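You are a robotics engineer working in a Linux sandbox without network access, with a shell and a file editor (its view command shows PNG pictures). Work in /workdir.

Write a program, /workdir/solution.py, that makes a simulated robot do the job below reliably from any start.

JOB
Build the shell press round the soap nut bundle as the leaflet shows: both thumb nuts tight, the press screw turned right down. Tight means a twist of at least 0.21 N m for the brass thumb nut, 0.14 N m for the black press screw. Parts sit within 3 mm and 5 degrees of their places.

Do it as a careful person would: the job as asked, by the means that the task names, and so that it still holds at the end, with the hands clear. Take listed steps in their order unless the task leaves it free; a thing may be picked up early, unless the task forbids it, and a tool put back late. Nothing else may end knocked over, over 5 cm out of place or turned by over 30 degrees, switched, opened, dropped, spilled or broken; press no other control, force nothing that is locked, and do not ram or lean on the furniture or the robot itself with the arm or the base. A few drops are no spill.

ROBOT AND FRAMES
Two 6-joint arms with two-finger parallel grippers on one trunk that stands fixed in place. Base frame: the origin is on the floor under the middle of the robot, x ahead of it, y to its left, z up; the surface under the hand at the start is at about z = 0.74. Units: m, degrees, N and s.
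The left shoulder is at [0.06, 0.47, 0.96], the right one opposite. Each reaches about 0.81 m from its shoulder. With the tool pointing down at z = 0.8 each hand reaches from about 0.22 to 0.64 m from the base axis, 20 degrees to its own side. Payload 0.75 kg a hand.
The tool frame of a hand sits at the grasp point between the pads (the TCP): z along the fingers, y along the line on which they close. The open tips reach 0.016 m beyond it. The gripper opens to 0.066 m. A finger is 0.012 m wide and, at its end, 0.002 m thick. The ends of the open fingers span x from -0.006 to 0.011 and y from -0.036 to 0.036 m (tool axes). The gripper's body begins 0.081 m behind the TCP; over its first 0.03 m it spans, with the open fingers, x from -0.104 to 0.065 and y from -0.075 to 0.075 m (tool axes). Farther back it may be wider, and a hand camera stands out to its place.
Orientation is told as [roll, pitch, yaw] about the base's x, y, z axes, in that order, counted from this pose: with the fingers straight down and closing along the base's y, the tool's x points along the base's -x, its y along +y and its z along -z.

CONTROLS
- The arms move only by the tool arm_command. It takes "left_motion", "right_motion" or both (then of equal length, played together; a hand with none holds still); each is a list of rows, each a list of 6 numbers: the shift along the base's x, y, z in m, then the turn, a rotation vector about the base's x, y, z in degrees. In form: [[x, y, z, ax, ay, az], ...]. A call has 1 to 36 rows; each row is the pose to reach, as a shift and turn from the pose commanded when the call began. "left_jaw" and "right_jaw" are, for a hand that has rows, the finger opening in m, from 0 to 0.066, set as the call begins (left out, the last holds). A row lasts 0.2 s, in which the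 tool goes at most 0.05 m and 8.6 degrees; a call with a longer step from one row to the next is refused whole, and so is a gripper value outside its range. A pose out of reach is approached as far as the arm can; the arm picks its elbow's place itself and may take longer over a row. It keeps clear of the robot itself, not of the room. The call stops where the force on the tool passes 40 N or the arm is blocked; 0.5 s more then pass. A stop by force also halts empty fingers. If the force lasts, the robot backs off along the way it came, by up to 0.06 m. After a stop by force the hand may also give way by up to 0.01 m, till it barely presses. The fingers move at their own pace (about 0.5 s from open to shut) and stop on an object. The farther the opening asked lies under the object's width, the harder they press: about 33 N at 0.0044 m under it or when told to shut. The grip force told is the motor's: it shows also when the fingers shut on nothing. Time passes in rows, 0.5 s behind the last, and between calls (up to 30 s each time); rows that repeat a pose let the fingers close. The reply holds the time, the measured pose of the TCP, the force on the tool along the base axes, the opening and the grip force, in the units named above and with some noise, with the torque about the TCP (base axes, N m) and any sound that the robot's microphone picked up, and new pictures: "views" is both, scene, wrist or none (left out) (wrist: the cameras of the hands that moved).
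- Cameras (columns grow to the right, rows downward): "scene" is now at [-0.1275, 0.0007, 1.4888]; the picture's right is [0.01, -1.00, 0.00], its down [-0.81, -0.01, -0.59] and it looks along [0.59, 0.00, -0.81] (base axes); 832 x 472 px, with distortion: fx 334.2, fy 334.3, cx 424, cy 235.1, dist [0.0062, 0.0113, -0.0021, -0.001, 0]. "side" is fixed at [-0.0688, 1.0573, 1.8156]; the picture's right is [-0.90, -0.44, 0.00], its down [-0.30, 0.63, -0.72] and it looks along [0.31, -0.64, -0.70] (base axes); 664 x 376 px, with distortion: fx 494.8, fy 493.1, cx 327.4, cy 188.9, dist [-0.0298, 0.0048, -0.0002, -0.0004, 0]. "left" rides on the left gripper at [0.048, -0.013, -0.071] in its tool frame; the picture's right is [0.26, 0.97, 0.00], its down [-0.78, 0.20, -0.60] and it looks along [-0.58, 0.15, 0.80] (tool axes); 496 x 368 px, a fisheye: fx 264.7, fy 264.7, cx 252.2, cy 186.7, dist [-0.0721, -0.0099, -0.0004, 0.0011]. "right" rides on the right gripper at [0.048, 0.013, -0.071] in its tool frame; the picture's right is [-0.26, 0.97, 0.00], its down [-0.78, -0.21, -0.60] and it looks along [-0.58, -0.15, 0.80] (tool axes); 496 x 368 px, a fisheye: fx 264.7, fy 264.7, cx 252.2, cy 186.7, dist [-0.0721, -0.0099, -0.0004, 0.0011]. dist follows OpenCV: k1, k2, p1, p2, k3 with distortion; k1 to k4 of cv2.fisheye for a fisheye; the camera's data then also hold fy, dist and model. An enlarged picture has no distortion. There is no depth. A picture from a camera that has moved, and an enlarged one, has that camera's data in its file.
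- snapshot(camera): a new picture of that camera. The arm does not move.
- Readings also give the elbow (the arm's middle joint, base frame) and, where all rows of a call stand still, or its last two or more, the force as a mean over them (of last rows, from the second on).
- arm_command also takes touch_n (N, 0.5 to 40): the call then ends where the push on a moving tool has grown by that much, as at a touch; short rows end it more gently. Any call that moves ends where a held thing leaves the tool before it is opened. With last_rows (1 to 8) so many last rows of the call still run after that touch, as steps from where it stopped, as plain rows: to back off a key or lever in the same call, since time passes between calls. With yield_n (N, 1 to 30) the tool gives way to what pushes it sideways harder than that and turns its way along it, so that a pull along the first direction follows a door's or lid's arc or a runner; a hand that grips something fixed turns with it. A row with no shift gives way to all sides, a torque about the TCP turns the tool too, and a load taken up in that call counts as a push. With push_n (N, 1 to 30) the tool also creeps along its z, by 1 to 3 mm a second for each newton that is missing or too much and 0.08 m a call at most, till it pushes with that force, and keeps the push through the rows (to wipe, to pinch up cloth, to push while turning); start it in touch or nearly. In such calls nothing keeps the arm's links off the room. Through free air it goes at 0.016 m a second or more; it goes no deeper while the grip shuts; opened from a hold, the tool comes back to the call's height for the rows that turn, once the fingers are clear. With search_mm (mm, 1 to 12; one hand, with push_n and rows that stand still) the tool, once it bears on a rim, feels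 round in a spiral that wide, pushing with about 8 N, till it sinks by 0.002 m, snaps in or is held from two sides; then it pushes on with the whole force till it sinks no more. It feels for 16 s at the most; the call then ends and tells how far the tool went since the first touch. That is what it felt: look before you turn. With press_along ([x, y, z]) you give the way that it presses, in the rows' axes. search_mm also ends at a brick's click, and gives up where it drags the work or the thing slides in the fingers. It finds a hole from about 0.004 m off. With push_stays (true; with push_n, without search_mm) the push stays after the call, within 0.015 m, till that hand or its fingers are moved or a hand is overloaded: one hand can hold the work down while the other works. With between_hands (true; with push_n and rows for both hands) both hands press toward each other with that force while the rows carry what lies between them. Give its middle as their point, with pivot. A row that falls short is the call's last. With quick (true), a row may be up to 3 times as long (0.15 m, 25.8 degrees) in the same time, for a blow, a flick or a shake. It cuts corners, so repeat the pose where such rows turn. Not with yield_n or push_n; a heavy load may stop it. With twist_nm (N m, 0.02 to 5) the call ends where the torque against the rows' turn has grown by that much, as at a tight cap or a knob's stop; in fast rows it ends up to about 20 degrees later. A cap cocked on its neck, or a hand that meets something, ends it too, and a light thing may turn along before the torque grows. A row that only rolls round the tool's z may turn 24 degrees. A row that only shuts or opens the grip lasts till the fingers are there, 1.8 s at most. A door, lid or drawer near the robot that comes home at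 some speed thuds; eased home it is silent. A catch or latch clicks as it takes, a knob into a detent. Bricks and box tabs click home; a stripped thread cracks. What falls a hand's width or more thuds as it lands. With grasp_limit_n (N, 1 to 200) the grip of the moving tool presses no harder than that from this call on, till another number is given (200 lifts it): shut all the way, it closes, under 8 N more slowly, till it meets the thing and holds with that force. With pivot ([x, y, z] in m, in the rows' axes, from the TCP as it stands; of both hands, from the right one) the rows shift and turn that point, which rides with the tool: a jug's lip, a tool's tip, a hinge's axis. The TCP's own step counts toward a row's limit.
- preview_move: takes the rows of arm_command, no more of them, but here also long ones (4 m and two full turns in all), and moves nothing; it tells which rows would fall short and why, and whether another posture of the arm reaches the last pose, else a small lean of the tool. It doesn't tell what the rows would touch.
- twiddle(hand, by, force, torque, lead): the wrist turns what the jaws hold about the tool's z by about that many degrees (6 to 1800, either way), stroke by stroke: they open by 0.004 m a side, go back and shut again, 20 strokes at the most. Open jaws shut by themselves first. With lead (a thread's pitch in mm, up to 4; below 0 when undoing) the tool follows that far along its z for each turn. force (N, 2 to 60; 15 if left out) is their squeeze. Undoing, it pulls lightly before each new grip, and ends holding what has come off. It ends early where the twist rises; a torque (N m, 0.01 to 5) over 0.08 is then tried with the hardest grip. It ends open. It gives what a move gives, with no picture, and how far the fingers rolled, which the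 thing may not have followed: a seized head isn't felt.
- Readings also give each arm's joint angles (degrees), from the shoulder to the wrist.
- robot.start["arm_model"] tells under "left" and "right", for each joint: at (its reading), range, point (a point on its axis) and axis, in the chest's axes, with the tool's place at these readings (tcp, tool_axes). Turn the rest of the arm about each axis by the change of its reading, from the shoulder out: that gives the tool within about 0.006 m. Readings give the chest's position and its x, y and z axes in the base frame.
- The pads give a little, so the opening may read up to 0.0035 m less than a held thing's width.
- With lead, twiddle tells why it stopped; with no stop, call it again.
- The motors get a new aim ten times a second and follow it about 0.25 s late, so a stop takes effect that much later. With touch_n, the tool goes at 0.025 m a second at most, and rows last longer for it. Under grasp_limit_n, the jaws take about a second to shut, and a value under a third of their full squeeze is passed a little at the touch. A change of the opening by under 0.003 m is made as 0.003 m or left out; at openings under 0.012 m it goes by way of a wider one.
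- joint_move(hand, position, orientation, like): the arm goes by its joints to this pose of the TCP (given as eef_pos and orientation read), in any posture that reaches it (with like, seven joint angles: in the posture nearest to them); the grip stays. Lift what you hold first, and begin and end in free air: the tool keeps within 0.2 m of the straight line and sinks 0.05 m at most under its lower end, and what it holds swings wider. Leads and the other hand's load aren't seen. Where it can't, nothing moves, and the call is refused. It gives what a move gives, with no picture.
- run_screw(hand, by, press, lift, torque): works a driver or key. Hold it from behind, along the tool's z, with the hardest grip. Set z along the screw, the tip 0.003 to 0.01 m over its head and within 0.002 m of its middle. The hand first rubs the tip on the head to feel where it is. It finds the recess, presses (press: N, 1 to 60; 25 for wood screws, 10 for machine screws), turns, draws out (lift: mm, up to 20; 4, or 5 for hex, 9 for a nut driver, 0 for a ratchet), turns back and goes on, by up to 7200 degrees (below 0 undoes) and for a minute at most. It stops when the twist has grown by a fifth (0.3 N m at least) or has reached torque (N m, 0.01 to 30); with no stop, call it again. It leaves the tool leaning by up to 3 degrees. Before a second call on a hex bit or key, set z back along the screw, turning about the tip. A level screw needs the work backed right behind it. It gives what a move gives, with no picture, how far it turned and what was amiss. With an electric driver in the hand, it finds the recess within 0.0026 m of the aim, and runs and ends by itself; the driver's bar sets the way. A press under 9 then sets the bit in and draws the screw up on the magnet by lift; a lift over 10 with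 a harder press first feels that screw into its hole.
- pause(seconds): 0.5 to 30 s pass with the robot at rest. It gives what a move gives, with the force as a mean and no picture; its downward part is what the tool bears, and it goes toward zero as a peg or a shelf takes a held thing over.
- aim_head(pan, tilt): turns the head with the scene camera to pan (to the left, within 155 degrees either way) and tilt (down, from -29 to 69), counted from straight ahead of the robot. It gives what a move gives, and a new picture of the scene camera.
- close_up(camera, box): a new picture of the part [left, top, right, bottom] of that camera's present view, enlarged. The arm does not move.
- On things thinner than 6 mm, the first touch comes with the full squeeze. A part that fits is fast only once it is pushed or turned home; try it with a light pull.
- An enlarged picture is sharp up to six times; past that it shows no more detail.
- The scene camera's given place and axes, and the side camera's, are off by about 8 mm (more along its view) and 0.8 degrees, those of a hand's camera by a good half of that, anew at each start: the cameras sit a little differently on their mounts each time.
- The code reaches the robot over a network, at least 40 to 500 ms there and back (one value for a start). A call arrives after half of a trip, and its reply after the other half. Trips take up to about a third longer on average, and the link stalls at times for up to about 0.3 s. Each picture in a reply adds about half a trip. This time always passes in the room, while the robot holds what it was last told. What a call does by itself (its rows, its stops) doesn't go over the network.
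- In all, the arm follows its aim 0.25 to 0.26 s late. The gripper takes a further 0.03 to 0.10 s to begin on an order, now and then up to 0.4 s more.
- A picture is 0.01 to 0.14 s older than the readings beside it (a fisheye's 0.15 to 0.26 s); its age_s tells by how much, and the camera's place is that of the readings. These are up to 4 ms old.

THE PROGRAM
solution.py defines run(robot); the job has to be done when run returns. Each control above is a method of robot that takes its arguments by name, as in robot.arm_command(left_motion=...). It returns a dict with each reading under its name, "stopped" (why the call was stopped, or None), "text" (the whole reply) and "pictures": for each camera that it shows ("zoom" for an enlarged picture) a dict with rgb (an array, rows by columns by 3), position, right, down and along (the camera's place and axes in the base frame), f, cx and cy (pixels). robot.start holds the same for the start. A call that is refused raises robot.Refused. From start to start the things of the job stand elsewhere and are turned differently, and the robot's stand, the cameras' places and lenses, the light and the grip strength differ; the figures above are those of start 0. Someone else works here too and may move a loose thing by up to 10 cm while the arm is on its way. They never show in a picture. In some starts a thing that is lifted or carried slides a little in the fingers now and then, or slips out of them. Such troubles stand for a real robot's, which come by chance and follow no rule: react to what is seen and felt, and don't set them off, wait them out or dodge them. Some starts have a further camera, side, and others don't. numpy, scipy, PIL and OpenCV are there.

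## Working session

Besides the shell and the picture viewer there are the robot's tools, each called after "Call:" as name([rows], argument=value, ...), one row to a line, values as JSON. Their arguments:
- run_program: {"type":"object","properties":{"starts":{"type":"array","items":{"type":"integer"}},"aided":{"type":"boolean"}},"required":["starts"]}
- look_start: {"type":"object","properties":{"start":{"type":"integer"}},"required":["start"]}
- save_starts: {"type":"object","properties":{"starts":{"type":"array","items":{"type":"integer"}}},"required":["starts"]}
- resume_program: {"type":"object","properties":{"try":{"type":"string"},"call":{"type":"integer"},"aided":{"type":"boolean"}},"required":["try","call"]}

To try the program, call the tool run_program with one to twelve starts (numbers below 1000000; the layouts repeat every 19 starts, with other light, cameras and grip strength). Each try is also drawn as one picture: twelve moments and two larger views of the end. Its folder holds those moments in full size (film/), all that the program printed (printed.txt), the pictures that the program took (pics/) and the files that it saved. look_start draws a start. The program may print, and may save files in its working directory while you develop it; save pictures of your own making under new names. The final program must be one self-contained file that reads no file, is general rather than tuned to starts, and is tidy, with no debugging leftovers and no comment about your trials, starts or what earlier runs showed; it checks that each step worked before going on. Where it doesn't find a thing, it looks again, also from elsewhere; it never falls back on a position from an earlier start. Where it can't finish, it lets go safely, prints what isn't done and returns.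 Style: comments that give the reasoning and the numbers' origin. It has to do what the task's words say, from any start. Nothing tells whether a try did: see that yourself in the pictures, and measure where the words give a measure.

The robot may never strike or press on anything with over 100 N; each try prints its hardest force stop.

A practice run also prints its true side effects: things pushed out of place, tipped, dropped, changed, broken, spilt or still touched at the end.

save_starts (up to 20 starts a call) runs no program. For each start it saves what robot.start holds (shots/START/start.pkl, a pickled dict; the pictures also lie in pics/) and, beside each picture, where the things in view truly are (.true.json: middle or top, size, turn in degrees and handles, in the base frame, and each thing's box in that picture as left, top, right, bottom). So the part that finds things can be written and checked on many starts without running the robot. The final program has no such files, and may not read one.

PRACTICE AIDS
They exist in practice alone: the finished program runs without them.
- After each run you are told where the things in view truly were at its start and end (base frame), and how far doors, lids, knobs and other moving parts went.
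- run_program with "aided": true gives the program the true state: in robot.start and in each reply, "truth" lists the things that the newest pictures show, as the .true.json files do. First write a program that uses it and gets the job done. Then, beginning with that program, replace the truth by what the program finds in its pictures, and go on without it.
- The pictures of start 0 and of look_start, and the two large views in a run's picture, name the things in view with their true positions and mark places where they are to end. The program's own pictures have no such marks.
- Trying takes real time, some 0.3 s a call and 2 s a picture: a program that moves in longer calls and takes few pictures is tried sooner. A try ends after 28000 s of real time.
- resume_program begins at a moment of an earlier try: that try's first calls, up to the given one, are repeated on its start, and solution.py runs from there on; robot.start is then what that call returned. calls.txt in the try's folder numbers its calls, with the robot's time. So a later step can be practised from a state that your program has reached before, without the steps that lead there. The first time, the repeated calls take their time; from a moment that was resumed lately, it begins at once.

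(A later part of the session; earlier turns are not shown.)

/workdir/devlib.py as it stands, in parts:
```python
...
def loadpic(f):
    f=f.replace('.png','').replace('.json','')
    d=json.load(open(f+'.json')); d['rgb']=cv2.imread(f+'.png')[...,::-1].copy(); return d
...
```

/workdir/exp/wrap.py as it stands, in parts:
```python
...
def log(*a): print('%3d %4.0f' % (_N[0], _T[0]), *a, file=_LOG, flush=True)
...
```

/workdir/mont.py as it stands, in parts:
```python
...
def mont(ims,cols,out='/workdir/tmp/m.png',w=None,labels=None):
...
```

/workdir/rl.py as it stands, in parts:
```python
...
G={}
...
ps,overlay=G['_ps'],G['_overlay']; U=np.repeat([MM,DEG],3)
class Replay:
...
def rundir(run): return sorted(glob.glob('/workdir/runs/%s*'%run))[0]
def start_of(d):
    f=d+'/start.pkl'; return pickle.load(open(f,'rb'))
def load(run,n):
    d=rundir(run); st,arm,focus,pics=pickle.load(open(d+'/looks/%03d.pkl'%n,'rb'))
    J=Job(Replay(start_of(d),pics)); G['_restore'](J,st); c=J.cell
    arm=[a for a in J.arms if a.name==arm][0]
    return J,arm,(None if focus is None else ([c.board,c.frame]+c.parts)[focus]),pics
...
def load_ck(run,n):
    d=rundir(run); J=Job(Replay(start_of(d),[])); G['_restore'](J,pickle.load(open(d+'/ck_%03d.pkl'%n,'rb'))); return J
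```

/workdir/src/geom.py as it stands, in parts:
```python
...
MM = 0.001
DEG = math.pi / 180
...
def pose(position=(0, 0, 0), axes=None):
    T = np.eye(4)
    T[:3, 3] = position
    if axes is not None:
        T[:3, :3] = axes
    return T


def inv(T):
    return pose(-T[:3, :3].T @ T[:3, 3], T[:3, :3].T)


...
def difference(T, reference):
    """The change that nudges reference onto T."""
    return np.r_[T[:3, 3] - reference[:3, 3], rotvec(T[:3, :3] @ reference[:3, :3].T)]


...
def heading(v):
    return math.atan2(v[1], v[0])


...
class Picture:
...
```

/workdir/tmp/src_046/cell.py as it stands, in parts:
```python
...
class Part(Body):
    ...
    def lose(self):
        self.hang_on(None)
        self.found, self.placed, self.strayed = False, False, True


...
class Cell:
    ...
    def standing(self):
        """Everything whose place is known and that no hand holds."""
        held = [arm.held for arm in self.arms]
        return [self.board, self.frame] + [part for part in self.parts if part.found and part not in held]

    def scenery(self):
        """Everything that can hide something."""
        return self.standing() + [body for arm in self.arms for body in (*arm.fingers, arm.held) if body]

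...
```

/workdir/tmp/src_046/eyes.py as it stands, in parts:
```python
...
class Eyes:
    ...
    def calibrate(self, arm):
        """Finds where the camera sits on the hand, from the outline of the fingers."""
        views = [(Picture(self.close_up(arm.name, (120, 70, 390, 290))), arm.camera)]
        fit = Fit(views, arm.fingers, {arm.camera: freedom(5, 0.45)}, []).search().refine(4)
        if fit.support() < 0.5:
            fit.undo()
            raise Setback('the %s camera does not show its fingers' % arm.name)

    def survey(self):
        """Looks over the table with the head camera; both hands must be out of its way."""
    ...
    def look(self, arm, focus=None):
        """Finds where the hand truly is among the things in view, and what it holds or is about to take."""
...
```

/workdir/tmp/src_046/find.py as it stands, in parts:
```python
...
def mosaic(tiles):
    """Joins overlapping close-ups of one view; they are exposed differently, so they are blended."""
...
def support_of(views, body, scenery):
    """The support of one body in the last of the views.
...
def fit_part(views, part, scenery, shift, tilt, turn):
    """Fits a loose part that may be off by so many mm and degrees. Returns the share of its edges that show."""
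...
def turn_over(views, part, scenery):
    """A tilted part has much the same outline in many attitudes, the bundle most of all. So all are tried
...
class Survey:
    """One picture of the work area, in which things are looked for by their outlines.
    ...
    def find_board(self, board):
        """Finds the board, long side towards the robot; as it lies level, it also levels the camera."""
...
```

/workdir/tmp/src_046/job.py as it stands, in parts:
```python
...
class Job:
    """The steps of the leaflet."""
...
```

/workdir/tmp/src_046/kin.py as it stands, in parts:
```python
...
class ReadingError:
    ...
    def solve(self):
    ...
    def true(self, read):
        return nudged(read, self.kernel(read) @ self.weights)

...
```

```bash
cd /workdir && cat src/find.py; cat runs/047_start78/pics/641_right.json; cat runs/047_start78/pics/636_zoom.json; cat devlib.py; ls runs/047_start78/pics | head -40 | tr '\n' ' '; ls shots | tr '\n' ' '
```

```text
# ----------------------------------------------------------------------------
# Finding things in the head camera's picture of the whole table
# ----------------------------------------------------------------------------

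def mosaic(tiles):
    """Joins overlapping close-ups of one view; they are exposed differently, so they are blended."""
    f = tiles[0]['f']
    spans = [(np.array([[0, 0], t['rgb'].shape[1::-1]]) - (t['cx'], t['cy'])) * f / t['f'] for t in tiles]
    low, high = np.min(spans, axis=(0, 1)), np.max(spans, axis=(0, 1))
    size = tuple(int(n) for n in high - low)
    total = np.zeros((size[1], size[0], 4), np.float32)
    for tile in tiles:
        k = f / tile['f']
        rows, columns = (np.minimum(np.arange(n) + 1, n - np.arange(n)).clip(0, 60) for n in tile['rgb'].shape[:2])
        weight = np.outer(rows, columns).astype(np.float32)[..., None]
        onto = np.c_[k * np.eye(2), -low - 0.5 - k * (np.array([tile['cx'], tile['cy']]) - 0.5)]
        total += cv2.warpAffine(np.dstack([tile['rgb'] * weight, weight]), onto, size, flags=cv2.INTER_CUBIC)
    rgb = (total[..., :3] / np.maximum(total[..., 3:], 0.01)).clip(0, 255)
    return Picture({**tiles[0], 'rgb': rgb, 'cx': -low[0], 'cy': -low[1]})


def grid(low, high, step):
    xs, ys = (np.arange(a, b + step / 2, step) for a, b in zip(low, high))
    return np.stack(np.meshgrid(xs, ys), axis=-1).reshape(-1, 2)


def inside(body, places):
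    """How far the places are inside the edge of the board or of the frame's base; below zero off it."""
    flat = (np.asarray(places)[..., :2] - body.position[:2]) @ body.pose[:2, :2]
    return (body.shape.floor[:2] - np.abs(flat)).min(axis=-1)


def surface(bodies, places, margin=0.0):
    """The height of the table at the places, or of the slabs among the bodies, that far inside their edges."""
    return np.max([np.where(inside(body, places) > margin, body.position[2] + body.shape.floor[2], TABLE)
                   for body in bodies if body.shape.floor is not None], axis=0)


def stood(bodies, shape, axes, places):
    """Where the shape's origin is when it lies with these axes and its middle over the places."""
    depth = ((shape.skin - shape.middle) @ axes.T)[:, 2].min()
    return np.concatenate([places, (surface(bodies, places) - depth)[..., None]], axis=-1) - axes @ shape.middle


def support_of(views, body, scenery):
    """The support of one body in the last of the views.

    All directions count alike, or any straight line would pass for a disc seen edge on. Edges that would be
    there without the body do not count, or the cup would pass for the sieve. And a pose is the less likely
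    the deeper it lies in what it should stand on, beyond the 5 mm that a height may be off.
    """
    picture, camera = views[-1]
    t = Traces(picture, camera, body, scenery, {}, 4)
    if len(t.index) < 3:
        return 0.0
    weights, own = 1 / (np.bincount(t.layer)[t.layer] + 3), np.ones(len(t.index), bool)
    others = [other for other in scenery if other is not body]
    for other in others:
        if may_hide(other, t.world, camera.position):
            own &= ~t.runs_along(Traces(picture, camera, other, others, {}, 4))
    skin = apply(body.pose, body.shape.skin)
    sunk = (surface(others, skin, 5 * MM) - skin[:, 2]).max() / MM
    return t.hits() @ (weights * own) / max(weights @ own, 0.6 * weights.sum(), 1) - 0.06 * max(sunk - 5, 0)


def fit_part(views, part, scenery, shift, tilt, turn):
    """Fits a loose part that may be off by so many mm and degrees. Returns the share of its edges that show."""
    def freedoms(along, up, tilt, turn):
        spin = 0 if part.shape.round else turn
        return np.c_[freedom((along, along, up)),
                     freedom(0, (tilt, tilt, spin), part.pose[:3, :3], part.middle - part.position)]

    Fit(views, [part], {part: freedoms(shift, 2, tilt, turn)}, scenery).search(1500).refine()
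    loose, support = part.pose, support_of(views, part, scenery)
    axes = swing(part.axis, UP) @ loose[:3, :3]
    origin = part.middle - axes @ part.shape.middle
    foot = apply(loose, part.shape.skin[part.shape.skin[:, 2] < 1 * MM])
    floor = surface([body for body in scenery if body is not part], foot, 2 * MM).max()
    if angle_between(part.axis, UP) < 12 * DEG and abs(origin[2] - floor) < 14 * MM:
        # Flat on what is under it is the likelier pose, if that explains the edges about as well.
        part.pose = pose((*origin[:2], floor), axes)
        Fit(views, [part], {part: freedoms(2, 1, 0, 2)}, scenery).refine()
        flat = support_of(views, part, scenery)
        if flat > support - 0.04:
            return flat
        part.pose = loose
    return support


def tilts(step):
    """Attitudes of a round part all over the sphere, so many degrees apart."""
    return [rot(UP * a) @ rot([tilt * DEG, 0, 0]) for tilt in range(step, 180, step)
            for a in np.arange(0, 2 * math.pi, step * DEG / math.sin(tilt * DEG))] + [DOWN]


def turn_over(views, part, scenery):
    """A tilted part has much the same outline in many attitudes, the bundle most of all. So all are tried
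    about its middle, and the one that explains the most edge wins; the less tilted, if they tie."""
    (picture, camera), middle, first = views[0], part.middle, part.pose
    credit = picture.edge_credit(max(2, 0.8 * MM * picture.focal[0] / np.linalg.norm(middle - camera.position)))
    shifts = np.random.default_rng(0).standard_normal((150, 3))
    scores = []
    for axes in tilts(12):
        part.pose = pose(middle - axes @ part.shape.middle, axes)
        t = Traces(picture, camera, part, [part], {part: freedom(1.5)}, 5)
        earned = picture.earned(credit, t.pixels + np.einsum('nik,sk->sni', t.motion, shifts), t.layer)
        scores.append(((earned - 0.3).sum(axis=1).max(), part.pose))
    offers = []
    for part.pose in [first] + [T for _, T in sorted(scores, key=lambda item: -item[0])[:4]]:
        support = fit_part(views, part, scenery, 2, 6, 20)
        count = len(Traces(picture, camera, part, scenery, {}, 4).index)
        offers.append(((support - 0.5) * count * (1 + 0.06 * part.axis[2]), support, part.pose))
    _, support, part.pose = max(offers, key=lambda offer: offer[0])
    return support


class Survey:
    """One picture of the work area, in which things are looked for by their outlines.

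    What has been found is struck out, so that the rest is sought among the edges left over.
    Mirages are places where something once seemed to lie, but did not show from close by.
    """

    AREA = (0.20, -0.52), (0.72, 0.52)  # from the robot's base plate to the leaflet, and within reach

    def __init__(self, picture, mirages, camera=None):
        self.picture, self.mirages = picture, mirages
        self.camera = camera or Body('scene', place=picture.told)
        self.explained = np.zeros(picture.edges.shape[1:], np.uint8)
        self.credits = {}

    def pixels(self, points):
        return self.picture.project(apply(inv(self.camera.pose), points))

    def view_of(self, body):
        scale = self.picture.focal[0] / np.linalg.norm(body.middle - self.camera.position)
        return [(self.picture.around(self.pixels(body.middle), (body.shape.radius + 25 * MM) * scale), self.camera)]

    def discredit(self, body):
        """What is taken off the support of a find, for each time that something was sought there in vain."""
        return 0.08 * sum(np.linalg.norm(body.middle - place) < 20 * MM for place in self.mirages)

    def strike_out(self, body):
        for skin in body.shape.skins:
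            outline = cv2.convexHull(self.pixels(apply(body.pose, skin)).round().astype(np.int32))
            cv2.fillConvexPoly(self.explained, outline, 1)
            cv2.polylines(self.explained, [outline], True, 1, 5)

    def strike_out_edges(self, body):
        """For the board: parts lie on it and across its rim, so only its own edges are taken away."""
        t = Traces(self.picture, self.camera, body, [body], {}, 1)
        for k, layer in enumerate(self.picture.edges):
            band = np.zeros(layer.shape, np.uint8)
            for pixel in t.pixels[(t.layer - k + 1) % DIRECTIONS < 3].round().astype(int):
                cv2.circle(band, tuple(pixel.tolist()), 5, 1, -1)
            layer[band > 0] = False
        self.picture.measure_edges()
        self.credits = {}

    def places(self, known, shape, step):
        """The places of the work area with enough unexplained edge round them to be this shape."""
        board, places = known[0], grid(*self.AREA, step)
        middles = np.c_[places, surface(known, places) + shape.middle[2]]
        shown = self.picture.shows(apply(inv(self.camera.pose), middles))
        places, pixels = places[shown], self.pixels(middles[shown])
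        half = shape.radius * self.picture.focal[0] / ((TABLE - self.camera.position[2]) / self.camera.axis[2])
        left_over = (self.picture.edges.any(axis=0) & (self.explained == 0)).astype(np.float32)
        length = cv2.boxFilter(left_over, -1, (int(2 * half),) * 2, normalize=False)
        behind_board = (places - board.position[:2]) @ board.pose[:2, 1] > board.shape.floor[1] + 25 * MM
        return places[(self.picture.look_up(length[None], pixels, 0) > 2.5 * half) & ~behind_board]

    def scan(self, shape, poses, tolerance):
        """Scores the shape at many poses, given as (axes, origins) pairs; the best ones come first."""
        if tolerance not in self.credits:
            self.credits[tolerance] = self.picture.edge_credit(tolerance)
        credit, back = self.credits[tolerance], inv(self.camera.pose)
        focal, centre = self.picture.focal.astype(np.float32), self.picture.centre.astype(np.float32)
        found = []
        for axes, origins in poses:
            # The outline changes little over 15 cm, so one serves a whole block of places.
            blocks = np.floor(origins[:, :2] / 0.15) @ (1, 100)
            for block in np.unique(blocks):
                these = origins[blocks == block]
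                trial = Body('trial', shape, pose(these.mean(axis=0), axes))
                t = Traces(self.picture, self.camera, trial, [trial], {}, max(5, 150 * shape.radius))
                if len(t.index) < 12:
                    continue
                points = (apply(back, t.world).astype(np.float32)
                          + ((these - trial.position) @ back[:3, :3].T).astype(np.float32)[:, None])
                pixels = points[..., :2] / points[..., 2:] * focal + centre
                earned = self.picture.earned(credit, pixels, t.layer)
                score = (earned * (1 - 0.8 * self.picture.look_up(self.explained[None], pixels, 0))).mean(axis=1)
                for _ in range(2):
                    best = np.argmax(score)
                    found.append((score[best], pose(these[best], axes)))
                    score[np.linalg.norm(these - these[best], axis=1) < 20 * MM] = -1
        return [T for score, T in sorted(found, key=lambda item: -item[0]) if score > 0.12]

    def find_board(self, board):
        """Finds the board, long side towards the robot; as it lies level, it also levels the camera."""
        places = grid((0.40, -0.30), (0.66, 0.30), 10 * MM)
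        origins = np.c_[places, np.full(len(places), TABLE)]
        poses = [(rot(UP * turn * DEG), origins) for turn in range(-120, -59, 2)]
        for T in self.scan(board.shape, poses, 9)[:3]:
            board.pose, self.camera.pose = T, self.picture.told
            free = {self.camera: freedom(8, 0.8), board: freedom((10, 10, 0), (0, 0, 2))}
            if Fit([(self.picture, self.camera)], [board], free, [board]).search(1200).refine(4).support() > 0.45:
                self.strike_out_edges(board)
                return True
        return False

    def find_board_again(self, board):
        """The head has not moved, but the board lies loose on the table."""
        view, before = [(self.picture, self.camera)], board.pose
        fit = Fit(view, [board], {board: freedom((4, 4, 0), (0, 0, 1))}, [board]).search(800).refine(4)
        if fit.support() < 0.45 and not self.find_board(board):
            board.pose = before
        self.strike_out_edges(board)

    def find_frame_again(self, frame, scenery):
        """Seeks the frame, with all that it carries, ever farther round where it was thought to be.
        Returns the support of the best pose found; under 0.5, it leaves the frame where it was."""
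        # The robot's own beam hides the table up to x = 0.21 to 0.24, and its edge would pass for the frame's.
        edge = (self.camera.position + (0.242, 0, TABLE)) / 2 / MM
        beam = Body('beam', Shape().block(edge - (100, 600, 5), edge + (0, 600, 0)))
        before, offers = frame.pose, [(0.499, frame.pose)]
        for shift, turn in ((2, 0), (6, 0), (15, 0), (6, 10), (6, -10), (15, 20), (15, -20), (15, 40), (15, -40)):
            frame.pose = before @ pose(axes=about_z(turn * DEG))
            offers.append((fit_part(self.view_of(frame), frame, scenery + [beam], shift, 2, 0.7 * shift), frame.pose))
            if offers[-1][0] > 0.65:
                break
        support, frame.pose = max(offers, key=lambda offer: offer[0])
        return support

    def candidates(self, part, known, toppled):
        """The best few fitted poses of a part, standing or in any attitude, with their support."""
        shape = part.shape
        attitudes = [rot(UP * a) for a in np.arange(0, shape.period, shape.period / shape.turns)]
        if toppled and part.name == 'bridge':  # one end propped up, rolled over an edge, on its side or back
            tips = [(0, 13), (0, 25), (0, -13), (0, -25), (22, 0), (-22, 0), (90, 0), (-90, 0), (180, 0)]
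            attitudes = [axes @ rot([roll * DEG, pitch * DEG, 0]) for axes in attitudes for roll, pitch in tips]
        elif toppled and part.name == 'screw':  # mostly on its tip and the knob's rim, with the lobes any way
            tips = [about_z(a * DEG) @ about_y(65 * DEG) for a in range(0, 360, 10)] + [DOWN]
            attitudes = [tip @ axes for axes in attitudes for tip in tips] + tilts(22)
        elif toppled:
            attitudes = tilts(22)
        step = max(2.5 * MM, shape.radius / 20)
        places = self.places(known, shape, step)
        poses = [(axes, stood(known, shape, axes, places)) for axes in attitudes]
        results, tried = [], []
        for T in self.scan(shape, poses, 2.5 if step < 3 * MM else 5):
            trial = Body(part.name, shape, T)
            if any(np.linalg.norm(trial.middle - middle) < 15 * MM and angle_between(trial.axis, axis) < 30 * DEG
                   for middle, axis in tried):
                continue
            tried.append((trial.middle, trial.axis))
            tilt = 0 if part.name == 'frame' else 10
            support = fit_part(self.view_of(trial), trial, known + [trial], 1.2 * step / MM, tilt, 5)
            support += 0.12 * (toppled and part.name == 'screw')  # its thread shows, and has no straight outline
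            results.append((support - self.discredit(trial), trial.pose))
            if len(results) == (6 if toppled else 3):
                break
        return results

    def find(self, parts, known):
        """Finds the parts, the clearest first, among the known things, of which the board is the first.
        Returns those that it did not find."""
        missing, known = list(parts), list(known)
        for toppled, enough in ((False, 0.75), (True, 0.68)):
            offers = []
            for part in missing:
                if not any(part.shape is other.shape for _, other, _ in offers):
                    offers += [(support, part, T) for attitude in {False, toppled}
                               for support, T in self.candidates(part, known, attitude)]
            for support, like, T in sorted(offers, key=lambda offer: -offer[0]):
                part = next((part for part in missing if part.shape is like.shape), None)
                trial = Body('trial', like.shape, T)
                if part and support > enough and all(gap(trial, other) > -4 * MM for other in known[1:]):
                    part.pose = T
                    if part.axis[2] < 0.98 and part.name != 'bridge':
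                        turn_over(self.view_of(part), part, known + [part])
                    missing.remove(part)
                    known.append(part)
                    self.strike_out(part)
        return missing
{"position": [0.547, -0.2203, 0.88], "right": [-0.6037, 0.771, -0.2028], "down": [0.4228, 0.5252, 0.7385], "along": [0.6759, 0.3602, -0.643], "f": 264.7, "cx": 252.2, "cy": 186.7, "fy": 264.7, "dist": [-0.0721, -0.0099, -0.0004, 0.0011], "model": "fisheye", "age_s": 0.22}{"position": [-0.1276, 0.0001, 1.4885], "right": [0.0011, -1.0, 0.0], "down": [-0.808, -0.0008, -0.5892], "along": [0.5892, 0.0006, -0.808], "f": 1341.0, "cx": 17.4, "cy": 423.7, "age_s": 0.107}import sys,pickle,json,glob,numpy as np,cv2
sys.path.insert(0,'/workdir')
from mont import mont
np.set_printoptions(precision=2,suppress=True,linewidth=170)
def loadpic(f):
    f=f.replace('.png','').replace('.json','')
    d=json.load(open(f+'.json')); d['rgb']=cv2.imread(f+'.png')[...,::-1].copy(); return d
def src(*names):
    g={}
    for n in names: exec(compile(open('/workdir/'+n).read(),n,'exec'),g)
    return {k:v for k,v in g.items() if not k.startswith('__')}
SHORT={'red press frame':'frame','drip cup':'cup','black sieve plate':'sieve','press basket':'basket','brown soap nut bundle':'bundle','wooden ram':'ram','red press bridge':'bridge','brass thumb nut':'nut','black press screw':'screw','teal parts board':'board'}
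def draw(pic,traces,k=1,crop=None):
    im=np.ascontiguousarray(pic.rgb[...,::-1])
    im=cv2.resize(im,None,fx=k,fy=k,interpolation=cv2.INTER_CUBIC)
    for t in traces:
        if t.picture is not pic: continue
        o,w=pic.edges_across(t.pixels,t.normals,5)
        near=np.abs(o)<np.hypot(0.9,0.3e-3*t.scale)[:,None]
        ok=(w*near).max(1)>0.2
        for p,g in zip(t.pixels,ok):
            cv2.circle(im,(int(((p[0]+.5)*k-.5)*16),int(((p[1]+.5)*k-.5)*16)),14,(0,255,0) if g else (255,0,255),-1,cv2.LINE_AA,4)
    if crop: im=im[crop[1]*k:crop[3]*k,crop[0]*k:crop[2]*k]
    return im
000_left.json 000_left.png 000_right.json 000_right.png 000_scene.json 000_scene.png 000_side.json 000_side.png 005_zoom.json 005_zoom.png 006_zoom.json 006_zoom.png 007_scene.json 007_scene.png 009_zoom.json 009_zoom.png 010_zoom.json 010_zoom.png 011_zoom.json 011_zoom.png 012_zoom.json 012_zoom.png 016_left.json 016_left.png 017_zoom.json 017_zoom.png 019_left.json 019_left.png 020_zoom.json 020_zoom.png 026_right.json 026_right.png 027_zoom.json 027_zoom.png 029_right.json 029_right.png 030_zoom.json 030_zoom.png 047_zoom.json 047_zoom.png 0 1 10 11 12 13 14 15 16 17 18 2 28 3 4 47 5 6 7 8 9 
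```

```bash
cd /workdir && cat src/fit.py; cat exp/wrap.py
```

```text
# ----------------------------------------------------------------------------
# Fitting shapes to pictures
# ----------------------------------------------------------------------------

class Body:
    """Something with a pose, counted from the body that carries it, if any."""

    def __init__(self, name, shape=None, place=None, parent=None):
        self.name, self.shape, self.parent = name, shape, parent
        self.local = np.eye(4) if place is None else place

    @property
    def pose(self):
        return self.local if self.parent is None else self.parent.pose @ self.local

    @pose.setter
    def pose(self, T):
        self.local = T if self.parent is None else inv(self.parent.pose) @ T

    @property
    def position(self):
        return self.pose[:3, 3]

    @property
    def axis(self):
        return self.pose[:3, 2]

    @property
    def middle(self):
        return apply(self.pose, self.shape.middle)

    def hang_on(self, parent):
        T = self.pose
        self.parent = parent
        self.pose = T

    def rides_on(self, other):
        return self is other or (self.parent is not None and self.parent.rides_on(other))


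def gap(a, b, enough=0.03):
    """The clearance between two bodies; beyond enough it is only a lower bound."""
    A, B = a.pose, b.pose
    apart = np.linalg.norm(apply(A, a.shape.middle) - apply(B, b.shape.middle)) - a.shape.radius - b.shape.radius
    if apart > enough:
        return apart
    between = inv(B) @ A
    return min(b.shape.distance(apply(between, a.shape.skin)), a.shape.distance(apply(inv(between), b.shape.skin)))


def freedom(shift=0.0, turn=0.0, axes=np.eye(3), about=None):
    """Columns of one-sigma changes of a pose: shift in mm and turn in degrees along the axes.

    about is the offset from the body's origin of the point that it would turn about.
    """
    shifts = axes * np.broadcast_to(shift, 3) * MM
    turns = axes * np.broadcast_to(turn, 3) * DEG
    lever = np.zeros((3, 3)) if about is None else np.cross(about, turns.T).T
    columns = np.block([[shifts, lever], [np.zeros((3, 3)), turns]])
    return columns[:, np.abs(columns).sum(axis=0) > 0]


class Traces:
    """The visible edge samples of one body in one picture, and how they move with the unknowns."""

    def __init__(self, picture, camera, body, scenery, free, spacing):
        self.picture, self.body = picture, body
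        T, C = body.pose, camera.pose
        eye = C[:3, 3]
        points, tangents, facing = body.shape.outline(apply(inv(T), eye))
        index = np.flatnonzero(facing)
        world = apply(T, points[index])
        shown = picture.shows(apply(inv(C), world))
        index, world = index[shown], world[shown]
        for other in scenery:
            if len(index) and may_hide(other, world, eye):
                # Look from just in front of the edge, so that what it rests on does not hide it.
                back, front = inv(other.pose), world + 2.5 * MM * unit(eye - world)
                grow = -0.25 * MM if other is body else 0.5 * MM
                seen = ~other.shape.hides(apply(back, front), apply(back, eye), grow)
                index, world = index[seen], world[seen]
        inside = apply(inv(C), world)
        pixels = picture.project(inside)
        slopes = np.stack([(picture.project(inside + d * 1e-5) - pixels) / 1e-5 for d in C[:3, :3]], axis=2)
        along = np.einsum('nij,nj->ni', slopes, tangents[index] @ T[:3, :3].T)
        # Thin the samples out to about one in so many pixels of edge.
        keep = np.diff(np.floor(np.cumsum(np.minimum(np.linalg.norm(along, axis=1) * Shape.STEP * MM / spacing, 1))),
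                       prepend=0) > 0
        self.index, self.world, self.pixels, slopes = index[keep], world[keep], pixels[keep], slopes[keep]
        self.normals = unit(along[keep] @ [[0, 1], [-1, 0]])
        self.scale = picture.focal[0] / np.linalg.norm(inside[keep], axis=1)  # pixels a metre
        self.layer = np.round(np.arctan2(*self.normals.T[::-1]) * DIRECTIONS / math.pi).astype(int) % DIRECTIONS
        blocks = [np.zeros((len(slopes), 2, 0))]
        for mover, basis in free.items():
            sign = int(body.rides_on(mover)) - int(camera.rides_on(mover))
            turning = np.cross((self.world - mover.position)[:, None], slopes)
            blocks.append(sign * np.concatenate([slopes, turning], axis=2) @ basis)
        self.motion = np.concatenate(blocks, axis=2)
        self.across = np.einsum('ni,nik->nk', self.normals, self.motion)

    def hits(self):
        """How well each sample lies on an edge, from 0 to 1."""
        offsets, weights = self.picture.edges_across(self.pixels, self.normals, 5)
        near = np.abs(offsets) < np.hypot(0.9, 0.3 * MM * self.scale)[:, None]
        return np.minimum((weights * near).max(axis=1) / 0.4, 1)

    def runs_along(self, other):
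        """Which samples lie within about a millimetre of one of the other's edges, and in its direction."""
        apart = other.pixels - self.pixels[:, None]
        aside = np.abs(np.einsum('nmi,ni->nm', apart, self.normals)) < np.hypot(1.5, 0.9 * MM * self.scale)[:, None]
        alike = np.abs(self.normals @ other.normals.T) > math.cos(20 * DEG)
        return (aside & alike & (np.linalg.norm(apart, axis=2) < 8)).any(axis=1)


def may_hide(body, points, eye):
    aside = np.linalg.norm(np.cross(unit(points - eye), body.middle - eye), axis=1)
    return aside.min() < body.shape.radius + 2 * MM


class Fit:
    """Moves the free bodies so that the targets' edges lie on edges in the pictures.

    views are (picture, camera) pairs, and free tells how far each body may be off (see freedom).
    The unknowns count in those sigmas, so their prior is a unit Gaussian.
    """

    def __init__(self, views, targets, free, scenery):
        self.views, self.targets, self.free, self.scenery = views, targets, free, scenery
        self.count = sum(basis.shape[1] for basis in free.values())
        self.state = np.zeros(self.count)
        self.information, self.covariance = np.eye(self.count), np.eye(self.count)
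        self.random = np.random.default_rng(0)
        self.start = {body: body.local for body in free}
        self.start_world = {body: body.pose for body in free}

    def set(self, state):
        self.state, first = state, 0
        for body, basis in self.free.items():
            change = basis @ state[first:first + basis.shape[1]]
            first += basis.shape[1]
            shift, turn = change.reshape(2, 3) @ self.start_world[body][:3, :3]
            body.local = self.start[body] @ pose(shift, rot(turn))

    def undo(self):
        self.set(np.zeros(self.count))

    def traces(self, spacing):
        found = [Traces(picture, camera, body, self.scenery, self.free, spacing)
                 for picture, camera in self.views for body in self.targets]
        return [t for t in found if len(t.index) > 2]

    def search(self, samples=2500):
        """Finds the right basin by trying many poses against blurred edges, the best ones ever finer."""
        for rounds in ((1.0, 0.4), (0.15,)):
            traces = self.traces(8)
            if not traces:
                break
            sway = np.median(np.concatenate([np.linalg.norm(t.motion, axis=(1, 2)) for t in traces]))
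            pool = self.state[None]
            for width in rounds:
                tolerance = max(1.3, 0.17 * sway * width)
                credits = {picture: picture.edge_credit(tolerance) for picture in {t.picture for t in traces}}
                for shrink in (1.0, 0.4):
                    noise = self.random.standard_normal((samples, self.count)) * width * shrink
                    pool = np.vstack([pool, pool[np.arange(samples) % len(pool)] + noise])
                    score = -0.5 * (pool ** 2).sum(axis=1)
                    change = (pool - self.state).astype(np.float32)
                    for t in traces:
                        moved = (change @ t.motion.reshape(-1, self.count).T.astype(np.float32))
                        pixels = t.pixels.astype(np.float32) + moved.reshape(len(pool), -1, 2)
                        score += t.picture.earned(credits[t.picture], pixels, t.layer).sum(axis=1)
                    pool = pool[np.argsort(-score)[:25]]
            self.set(pool[0])
        self.covariance = np.eye(self.count) * 0.2 ** 2
        return self

    def refine(self, rounds=3):
        """Least squares on the edges found across the predicted ones, from many starts at first."""
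        for number in range(rounds):
            traces = self.traces(4)
            if not traces:
                break
            offsets, weights = [], []
            for t in traces:
                sway = np.sqrt(np.einsum('nk,kl,nl->n', t.across, self.covariance, t.across))
                found = t.picture.edges_across(t.pixels, t.normals, int(np.clip(2.5 * sway.max() + 3, 4, 24)))
                offsets.append(found[0])
                weights.append(found[1])
            offsets, weights = np.vstack(offsets), np.vstack(weights)
            J = np.vstack([t.across for t in traces])
            # An edge is good to half a pixel, and the shapes to about 0.15 mm.
            floor = np.hypot(0.5, 0.15 * MM * np.concatenate([t.scale for t in traces]))
            sway = np.sqrt(np.einsum('nk,kl,nl->n', J, self.covariance, J))
            starts = self.random.multivariate_normal(np.zeros(self.count), self.covariance, 1 if number else 24)
            starts[0] = 0
            for blur in (0.5, 0.35, 0.25, 0.17, 0.1, 0.05, 0, 0, 0):
                width = np.hypot(floor, blur * sway)
                misses = offsets - (starts @ J.T)[..., None]
                shares = weights * np.exp(-0.5 * np.minimum((misses / width[:, None]) ** 2, 60))
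                total = shares.sum(axis=2) + 0.08
                # Neighbouring samples err alike, so about six of them count as one.
                pull = (shares * misses).sum(axis=2) / total / (6 * width ** 2)
                stiffness = (1 - 0.08 / total) / (6 * width ** 2)
                information = (J.T * stiffness[:, None]) @ J + np.eye(self.count)
                gradient = pull @ J - self.state - starts
                starts = starts + np.linalg.solve(information, gradient[..., None])[..., 0]
            best = np.argmax(np.log(total).sum(axis=1) / 6 - 0.5 * ((self.state + starts) ** 2).sum(axis=1))
            self.set(self.state + starts[best])
            self.information = information[best]
            self.covariance = 4 * np.linalg.inv(self.information)
        return self

    def support(self):
        """The share of the visible edge samples that lie on an edge."""
        hits = np.concatenate([np.zeros(0)] + [t.hits() for t in self.traces(4)])
        return hits.sum() / max(len(hits), 1)


# ---- development wrapper (not part of the final program) ----
import os, pickle, time, traceback, glob
np.set_printoptions(precision=1, suppress=True, linewidth=200)
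_LOG = open('log.txt', 'w')
_LIMIT = [30, 5000]; _BAD = [0]; _N = [0]; _T = [0.0]; _JOB = [None]; _TRUTH = {}
os.makedirs('looks', exist_ok=True)
_U = np.repeat([MM, DEG], 3)
def log(*a): print('%3d %4.0f' % (_N[0], _T[0]), *a, file=_LOG, flush=True)
def _ps(b): return '%s t%.1f' % (b.position / MM, angle_between(b.axis, UP) / DEG) + ('' if b.shape.round else ' y%.1f' % (heading(b.pose[:, 0]) / DEG))

def _state(J):
    c = J.cell; bodies = [c.board, c.frame] + c.parts
    def par(b): return None if b.parent is None else 'frame' if b.parent is c.frame else [a.name for a in J.arms if a.hand is b.parent][0]
    return dict(bodies=[(b.local.copy(), par(b), {k: v for k, v in vars(b).items() if isinstance(v, (bool, int, float, np.bool_))}) for b in bodies],
                arms=[dict(cam=a.camera.local, seen=a.error.seen, command=a.command, expected=a.expected, slack=a.slack, read=a.read, opening=a.opening,
                           held=a.held and c.parts.index(a.held)) for a in J.arms],
                head={k: v for k, v in (J.eyes.head or {}).items() if k != 'rgb'}, mirages=list(J.eyes.mirages), head_pose=J.eyes.head_pose, n=_N[0])
def _restore(J, s):
    c = J.cell
    for b, (local, par, attrs) in zip([c.board, c.frame] + c.parts, s['bodies']):
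        b.parent = None if par is None else c.frame if par == 'frame' else [a.hand for a in J.arms if a.name == par][0]
        b.local = pose(local[:3, 3], Rotation.from_matrix(local[:3, :3]).as_matrix())
        for k in ('found', 'fitted', 'placed', 'strayed', 'captive'):
            if k in attrs: setattr(b, k, attrs[k])
        if 'twist' in attrs and 'placed' not in attrs: b.placed = par == 'frame'
    for a, d in zip(J.arms, s['arms']):
        a.camera.local, a.error.seen, a.expected, a.slack = d['cam'], list(d['seen']), d['expected'], d['slack']
        a.command = d.get('command', d['read']); a.error.solve(); a.held = None if d['held'] is None else c.parts[d['held']]
        a.read = d['read']; a.hand.pose = a.error.true(a.read); a.opening = d['opening']
        for f, side in zip(a.fingers, (1, -1)): f.local = pose((0, side * a.opening / 2, 0))
    J.eyes.head, J.eyes.head_pose = s['head'], s['head_pose']; _N[0] = s['n']; J.eyes.mirages[:] = s.get('mirages', [])

def _hook(cls, name, before=None, after=None):
    if not hasattr(cls, name): return
    f = getattr(cls, name)
    def g(self, *a, **k):
        ctx = before(self, *a, **k) if before else None
        try: r = f(self, *a, **k)
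        except Setback as e:
            if not getattr(e, 'logged', 0): log('!! SETBACK in', name, ':', e); e.logged = 1; _BAD[0] += 1
            if after and name == 'look': after(self, None, ctx, *a, **k)
            raise
        if after: after(self, r, ctx, *a, **k)
        return r
    setattr(cls, name, g)

_PICS = []; _LAST = []
_NAMES = dict(cup='drip cup', sieve='sieve', basket='basket', bundle='bundle', ram='wooden ram', bridge='bridge', nut='brass thumb', screw='press screw', frame='press frame')
def _true(b):
    ts = [t for t in _LAST if _NAMES[b.name] in t.get('name', '') and 'centre' in t]
    if not ts: return ''
    t = min(ts, key=lambda t: np.linalg.norm(np.array(t['centre']) - b.middle))
    return ' TRUE%s y%.0f t%.0f' % ((np.array(t['centre']) / MM).round().astype(int), t['yaw'], t.get('tilt', -1))
def _call_after(M, r, ctx, control, **k):
    _N[0] += 1; _T[0] = r.get('t', _T[0]) or _T[0]
    if _BAD[0] > _LIMIT[0] or _T[0] > _LIMIT[1]: raise RuntimeError('dev limit')
    for t in r.get('truth') or []:
        if isinstance(t, dict): _TRUTH.setdefault(_N[0], []).append(t)
    if control in ('snapshot', 'close_up'):
        _PICS.extend(r['pictures'].values())
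        if control == 'snapshot' or len(_PICS) == 1: _LAST.clear()
        _LAST.extend(t for t in r.get('truth') or [] if t not in _LAST)
        return
    s = ''
    for a in M.arms:
        if a.name + '_motion' in k or k.get('hand') == a.name:
            s += ' %s %s o%.1f F%s w%s' % (a.name[0], a.hand.position / MM, a.opening / MM, np.array(r[a.name + '_ft_force']).round().astype(int), np.array(r[a.name + '_joint angles'][4:]).round().astype(int))
            if 'twist_nm' in k or a.name + '_motion' in k and not a.held and 20 < a.opening / MM < 46 and r[a.name + '_grip_force'] > 10: s += ' tw%.2f g%.0f' % (-np.dot(r[a.name + '_wrist_torque'], a.read[:3, 2]), r[a.name + '_grip_force'])
            if a.held: s += ' %s%s' % (a.held.name[:3], (inv(_JOB[0].cell.frame.pose @ a.held.seat) @ a.held.pose)[:3, 3] / MM)
    log('  ', control[:7], s, (r.get('stopped') or '')[:75])
    extra = [l for l in r['text'].split('\n') if l.strip() and not any(l.startswith(w) for w in ('chest', 'left_', 'right_', 'head pan', 't:', 'left joints', 'right joints', 'stopped in'))]
    extra = [l for l in extra if not l.startswith('stops so far')]
    if control == 'twiddle' or extra and control != 'aim_head':
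        log('     TEXT', {x: y for x, y in k.items() if 'motion' not in x}, ' / '.join(extra))
_hook(Motion, 'call', after=_call_after)

def _overlay(pic, cam, bodies, scenery):
    im = np.ascontiguousarray(((pic.tone ** 2 - 400) / 255).clip(0, 255)[..., ::-1]).astype(np.uint8)
    for t in Fit([(pic, cam)], bodies, {}, scenery).traces(5):
        o, w = pic.edges_across(t.pixels, t.normals, 5)
        ok = (w * (np.abs(o) < np.hypot(0.9, 0.3e-3 * t.scale)[:, None])).max(1) > 0.2
        for p, g in zip(t.pixels, ok): cv2.circle(im, (int(p[0] * 16), int(p[1] * 16)), 14, (0, 255, 0) if g else (255, 0, 255), -1, cv2.LINE_AA, 4)
    return im
def _look_before(E, arm, focus=None, *a, **k):
    _PICS.clear(); s = focus or arm.held
    return arm.hand.pose, s and (s.local if s is arm.held else s.pose), _state(_JOB[0])
def _look_after(E, r, ctx, arm, focus=None, *a, **k):
    c = E.cell; s = focus or arm.held; pics = [Picture(p) for p in _PICS]
    if not pics: return
    pickle.dump((ctx[2], arm.name, focus and ([c.board, c.frame] + c.parts).index(focus), _PICS), open('looks/%03d.pkl' % _N[0], 'wb'))
    v = [(p, arm.camera) for p in pics]
    m = 'LOOK %s d%s sup %.2f/%d' % (arm.name[0], difference(arm.hand.pose, ctx[0]) / _U, Fit(v[:1], c.standing(), {}, c.scenery()).support(), sum(len(t.index) for t in Fit(v[:1], c.standing(), {}, c.scenery()).traces(4)))
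    if s:
        d = difference(s.local if s is arm.held else s.pose, ctx[1]) / _U
        m += ' | %s sup %.2f d%s %s' % (s.name, support_of(v[-1:], s, c.scenery()), d, _ps(s) if s is not arm.held else '')
        if s.parent is c.frame: o = inv(s.seat) @ s.local; m += ' seat%s t%.1f' % (o[:3, 3] / MM, angle_between(o[:3, 2], UP) / DEG)
        m += _true(s)
    log(m)
    ims = [_overlay(p, arm.camera, c.standing() + ([arm.held] if arm.held else []), c.scenery()) for p in pics]
    cv2.imwrite('looks/%03d.jpg' % _N[0], np.hstack([cv2.resize(i, (i.shape[1] * 368 // i.shape[0], 368), interpolation=cv2.INTER_AREA) for i in ims]))
_hook(Eyes, 'look', _look_before, _look_after)
def _survey_before(E, *a, **k): _PICS.clear(); return _state(_JOB[0])
def _survey_after(E, r, ctx, *a, **k):
    c = E.cell
    pickle.dump((ctx, _PICS), open('looks/%03d_survey.pkl' % _N[0], 'wb'))
    log('SURVEY', ' | '.join(b.name[:3] + (_ps(b) if getattr(b, 'found', 1) else ' MISSING' + _true(b)) for b in [c.frame] + c.parts if not getattr(b, 'fitted', 0)))
    log('  TRUTH', ' | '.join(b.name[:3] + _true(b)[5:] for b in [c.frame] + c.parts if not getattr(b, 'fitted', 0)))
_hook(Eyes, 'survey', _survey_before, _survey_after)
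def _from_after(E, r, ctx, arm):
    pickle.dump((ctx, arm.name, _PICS), open('looks/%03d_from.pkl' % _N[0], 'wb')); c = E.cell
    log('FROM', ' | '.join(b.name[:3] + (_ps(b) if b.found else ' MISSING') + _true(b) for b in c.parts if not b.fitted and b.strayed))
_hook(Eyes, 'survey_from', _survey_before, _from_after)
_hook(Eyes, 'calibrate', lambda E, a: a.camera.local, lambda E, r, ctx, a: log('MOUNT', a.name, difference(a.camera.local, ctx) / _U))
_hook(Cell, 'route'); _hook(Job, 'bring_frame'); _hook(Job, 'run_down'); _hook(Cell, 'plan_over_seat'); _hook(Motion, 'send'); _hook(Motion, 'roll'); _hook(Job, 'bring'); _hook(Cell, 'plan_put_aside')
_hook(Cell, 'plan', None, lambda C, r, ctx, part, *a, **k: log('PLAN', part.name, r[0].name, 'lean %.0f skew %.0f' % (math.atan2(r[1][0, 2], -r[1][2, 2]) / DEG, math.asin(r[1][2, 1]) / DEG), None if r[3] is None else (r[3][:3, 3] / MM, round(angle_between(r[3][:3, 2], UP) / DEG))))
_hook(Cell, 'plan_drag', None, lambda C, r, ctx: log('DRAG', [(a.name, (np.array(w) / (1, MM, DEG, DEG)).round().tolist()) for a, w in r[0].items()], r[1][3][:3, 3] / MM, r[1][-1][:3, 3] / MM, heading(r[1][-1][:, 0]) / DEG))
def _mark(name):
    def before(J, *a, **k):
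        log('==', name, *[x.name for x in a if hasattr(x, 'name')])
        pickle.dump(_state(J), open('ck_%03d.pkl' % _N[0], 'wb'))
    _hook(Job, name, before)
for _n in ('take_posts', 'drag', 'fit', 'pick', 'set_down', 'insert', 'release', 'screw_on', 'check_placed', 'recover', 'leave_posts', 'tighten', 'seek', 'hover'): _mark(_n)
def _settle_after(J, r, ctx, arm, T, within, point=PAD, **k):
    log('   settled', (apply(arm.hand.pose, point) - apply(T, point)) @ T[:3, :3] / MM, 'rot', difference(arm.hand.pose, T)[3:] / DEG)
_hook(Job, 'settle', None, _settle_after)

RESUME = None
class Shim:
    def __init__(self, real, start): self.real, self.start = real, start
    def __getattr__(self, n): return getattr(self.real, n)
def run(robot):
    t0 = time.time()
    if RESUME and robot.start["t"] > 0:
        first = pickle.load(open('/workdir/runs/%s/start.pkl' % RESUME[0], 'rb'))
        robot = Shim(robot, first)
    pickle.dump(robot.start, open('start.pkl', 'wb'))
    J = _JOB[0] = Job(robot)
    try:
        if isinstance(robot, Shim):
            _restore(J, pickle.load(open('/workdir/runs/%s/ck_%03d.pkl' % RESUME[:2], 'rb')))
            exec(RESUME[2], {**globals(), 'J': J, 'c': J.cell, 'left': J.arms[0], 'right': J.arms[1], 'M': J.motion})
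        else:
            J.run()
    except Exception:
        log(traceback.format_exc()); print('EXC', traceback.format_exc().strip().split('\n')[-1])
    log('END fitted', sum(p.fitted for p in J.cell.parts), 'real %.0f s' % (time.time() - t0), 'cpu %.0f' % time.process_time())
    print('fitted', sum(p.fitted for p in J.cell.parts), 'real %.0f s' % (time.time() - t0))
```

```bash
cd /workdir && export OMP_NUM_THREADS=1; export PYTHONPATH=/workdir:$PYTHONPATH
cat > tmp/t82.py <<'EOF'
# replay of the fallen screw in 047_start78
from rl import *
import time
P='runs/047_start78/pics/'
run='045_start59'
n=[int(l.split()[0]) for l in open(rundir(run)+'/log.txt') if '== fit screw' in l][0]
J=load_ck(run,n); c=J.cell; part=c.parts[8]; E=J.eyes
S=Survey(mosaic([loadpic(P+'%03d_zoom'%k) for k in (9,10,11,12)]),[])
print(S.find_board(c.board),ps(c.board)); E.head_pose=S.camera.pose; E.head=loadpic(P+'007_scene')
start=start_of(rundir(run))
# cameras: mount from the first close-ups
arm=J.arms[1]
def feed(*names): J.motion.robot.pics=[loadpic(P+x) for x in names]
part.lose()
for tiles in ((634,635,636,637),(648,649,650,651),(652,653,654,655),(656,658,659,660),(670,671,672,673)):
    feed(*['%03d_zoom'%k for k in tiles]); t=time.time()
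    part.lose()
    E.survey()
    print(tiles,'found',part.found,ps(part),'mid',part.middle/MM,'az %.0f'%(heading(part.axis)/DEG),'frame',ps(c.frame),'%.0fs'%(time.time()-t),flush=True)
    if tiles[0]==634: pickle.dump(G['_state'](J) if '_state' in G else None,open('tmp/s78.pkl','wb'))
EOF
timeout 570 python3 tmp/t82.py
```

```text
True [530.52 -27.53 740.  ] t0.0 y-89.7
(634, 635, 636, 637) found True [ 616.09 -217.31  753.48] t64.4 y153.2 mid [ 627.73 -198.37  764.13] az 58 frame [268.51 -33.94 739.92] t0.0 y90.9 23s
(648, 649, 650, 651) found True [ 616.06 -217.38  753.54] t64.4 y121.9 mid [ 627.63 -198.41  764.21] az 59 frame [268.51 -33.94 739.97] t0.0 y90.8 24s
(652, 653, 654, 655) found True [ 616.69 -218.27  754.46] t65.3 y153.0 mid [ 628.08 -198.99  764.78] az 59 frame [268.51 -33.94 739.93] t0.0 y90.9 24s
(656, 658, 659, 660) found True [ 616.44 -217.92  754.13] t65.0 y153.2 mid [ 627.93 -198.75  764.53] az 59 frame [268.51 -33.93 739.96] t0.0 y90.8 24s
(670, 671, 672, 673) found True [ 616.13 -217.39  753.53] t64.4 y121.8 mid [ 627.74 -198.44  764.18] az 59 frame [268.5  -33.94 739.91] t0.0 y90.9 23s
```

```bash
cd /workdir && export OMP_NUM_THREADS=1; export PYTHONPATH=/workdir:$PYTHONPATH
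cat > tmp/t83.py <<'EOF'
# replay of the hand's looks at the fallen screw in 047_start78
from rl import *
import time
P='runs/047_start78/pics/'
run='045_start59'
J=Job(Replay(start_of(rundir(run)),[])); mount=J.arms[1].camera.local.copy()
G['_restore'](J,pickle.load(open('tmp/s78.pkl','rb'))); c=J.cell; part=c.parts[8]; E=J.eyes; arm=J.arms[1]
def feed(*names): J.motion.robot.pics=[loadpic(P+x) for x in names]
def put(name,opening):
    arm.read=Picture(loadpic(P+name)).told@inv(mount); arm.hand.pose=arm.error.true(arm.read); arm.opening=opening
    for f,side in zip(arm.fingers,(1,-1)): f.local=pose((0,side*opening/2,0))
arm.error.seen=[]; arm.error.solve(); arm.camera.local=mount
put('006_zoom',0.045); arm.read=Picture(loadpic(P+'000_right')).told@inv(mount)
feed('006_zoom'); E.calibrate(arm); print('mount',difference(arm.camera.local,mount)/U)
home=part.pose; ims=[]
for a,b in (('641_right','642_zoom'),('663_right','664_zoom')):
    part.pose=home; part.strayed=True; part.found=True; E.mirages.clear()
    put(a,0.066); feed(a,b); before=arm.hand.pose
    try: E.look(arm,part); print('ok')
    except Setback as e: print('SETBACK',e)
    pics=[Picture(loadpic(P+x)) for x in (a,b)]
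    print(' hand d',difference(arm.hand.pose,before)/U,'screw',ps(part),'sup',support_of([(pics[1],arm.camera)],part,c.scenery()))
    s=fit_part([(pics[1],arm.camera)],part,c.scenery(),4,8,6); print(' fit',s,ps(part),heading(part.axis)/DEG)
    s=turn_over([(pics[1],arm.camera)],part,c.scenery()); print(' turn_over',s,ps(part),heading(part.axis)/DEG)
    ims+=[overlay(p,arm.camera,c.standing(),c.scenery()) for p in pics]
mont(ims,2,w=700)
EOF
timeout 570 python3 tmp/t83.py
```

```text
mount [-5.89  1.37  2.48  0.15 -0.25  0.19]
SETBACK the screw is not where it was
 hand d [ 1.05  5.75  2.3  -0.05 -2.55 -1.79] screw [ 616.09 -217.31  753.48] t64.4 y153.2 sup 0.5237112581297836
 fit 0.5181576319488894 [ 613.92 -217.08  754.92] t64.7 y153.7 58.98864680260431
 turn_over 0.4867851572688978 [ 613.46 -217.34  755.54] t65.0 y154.2 59.27625803723852
ok
 hand d [ 1.85  6.45  2.08 -0.35 -2.46 -2.04] screw [ 614.41 -217.66  755.8 ] t64.6 y154.6 sup 0.6670390936077354
 fit 0.5030977226521545 [ 613.29 -217.46  756.09] t65.5 y153.6 58.91719618336089
 turn_over 0.6359624261240358 [ 614.16 -217.84  756.15] t65.0 y154.3 58.784680484712844
```

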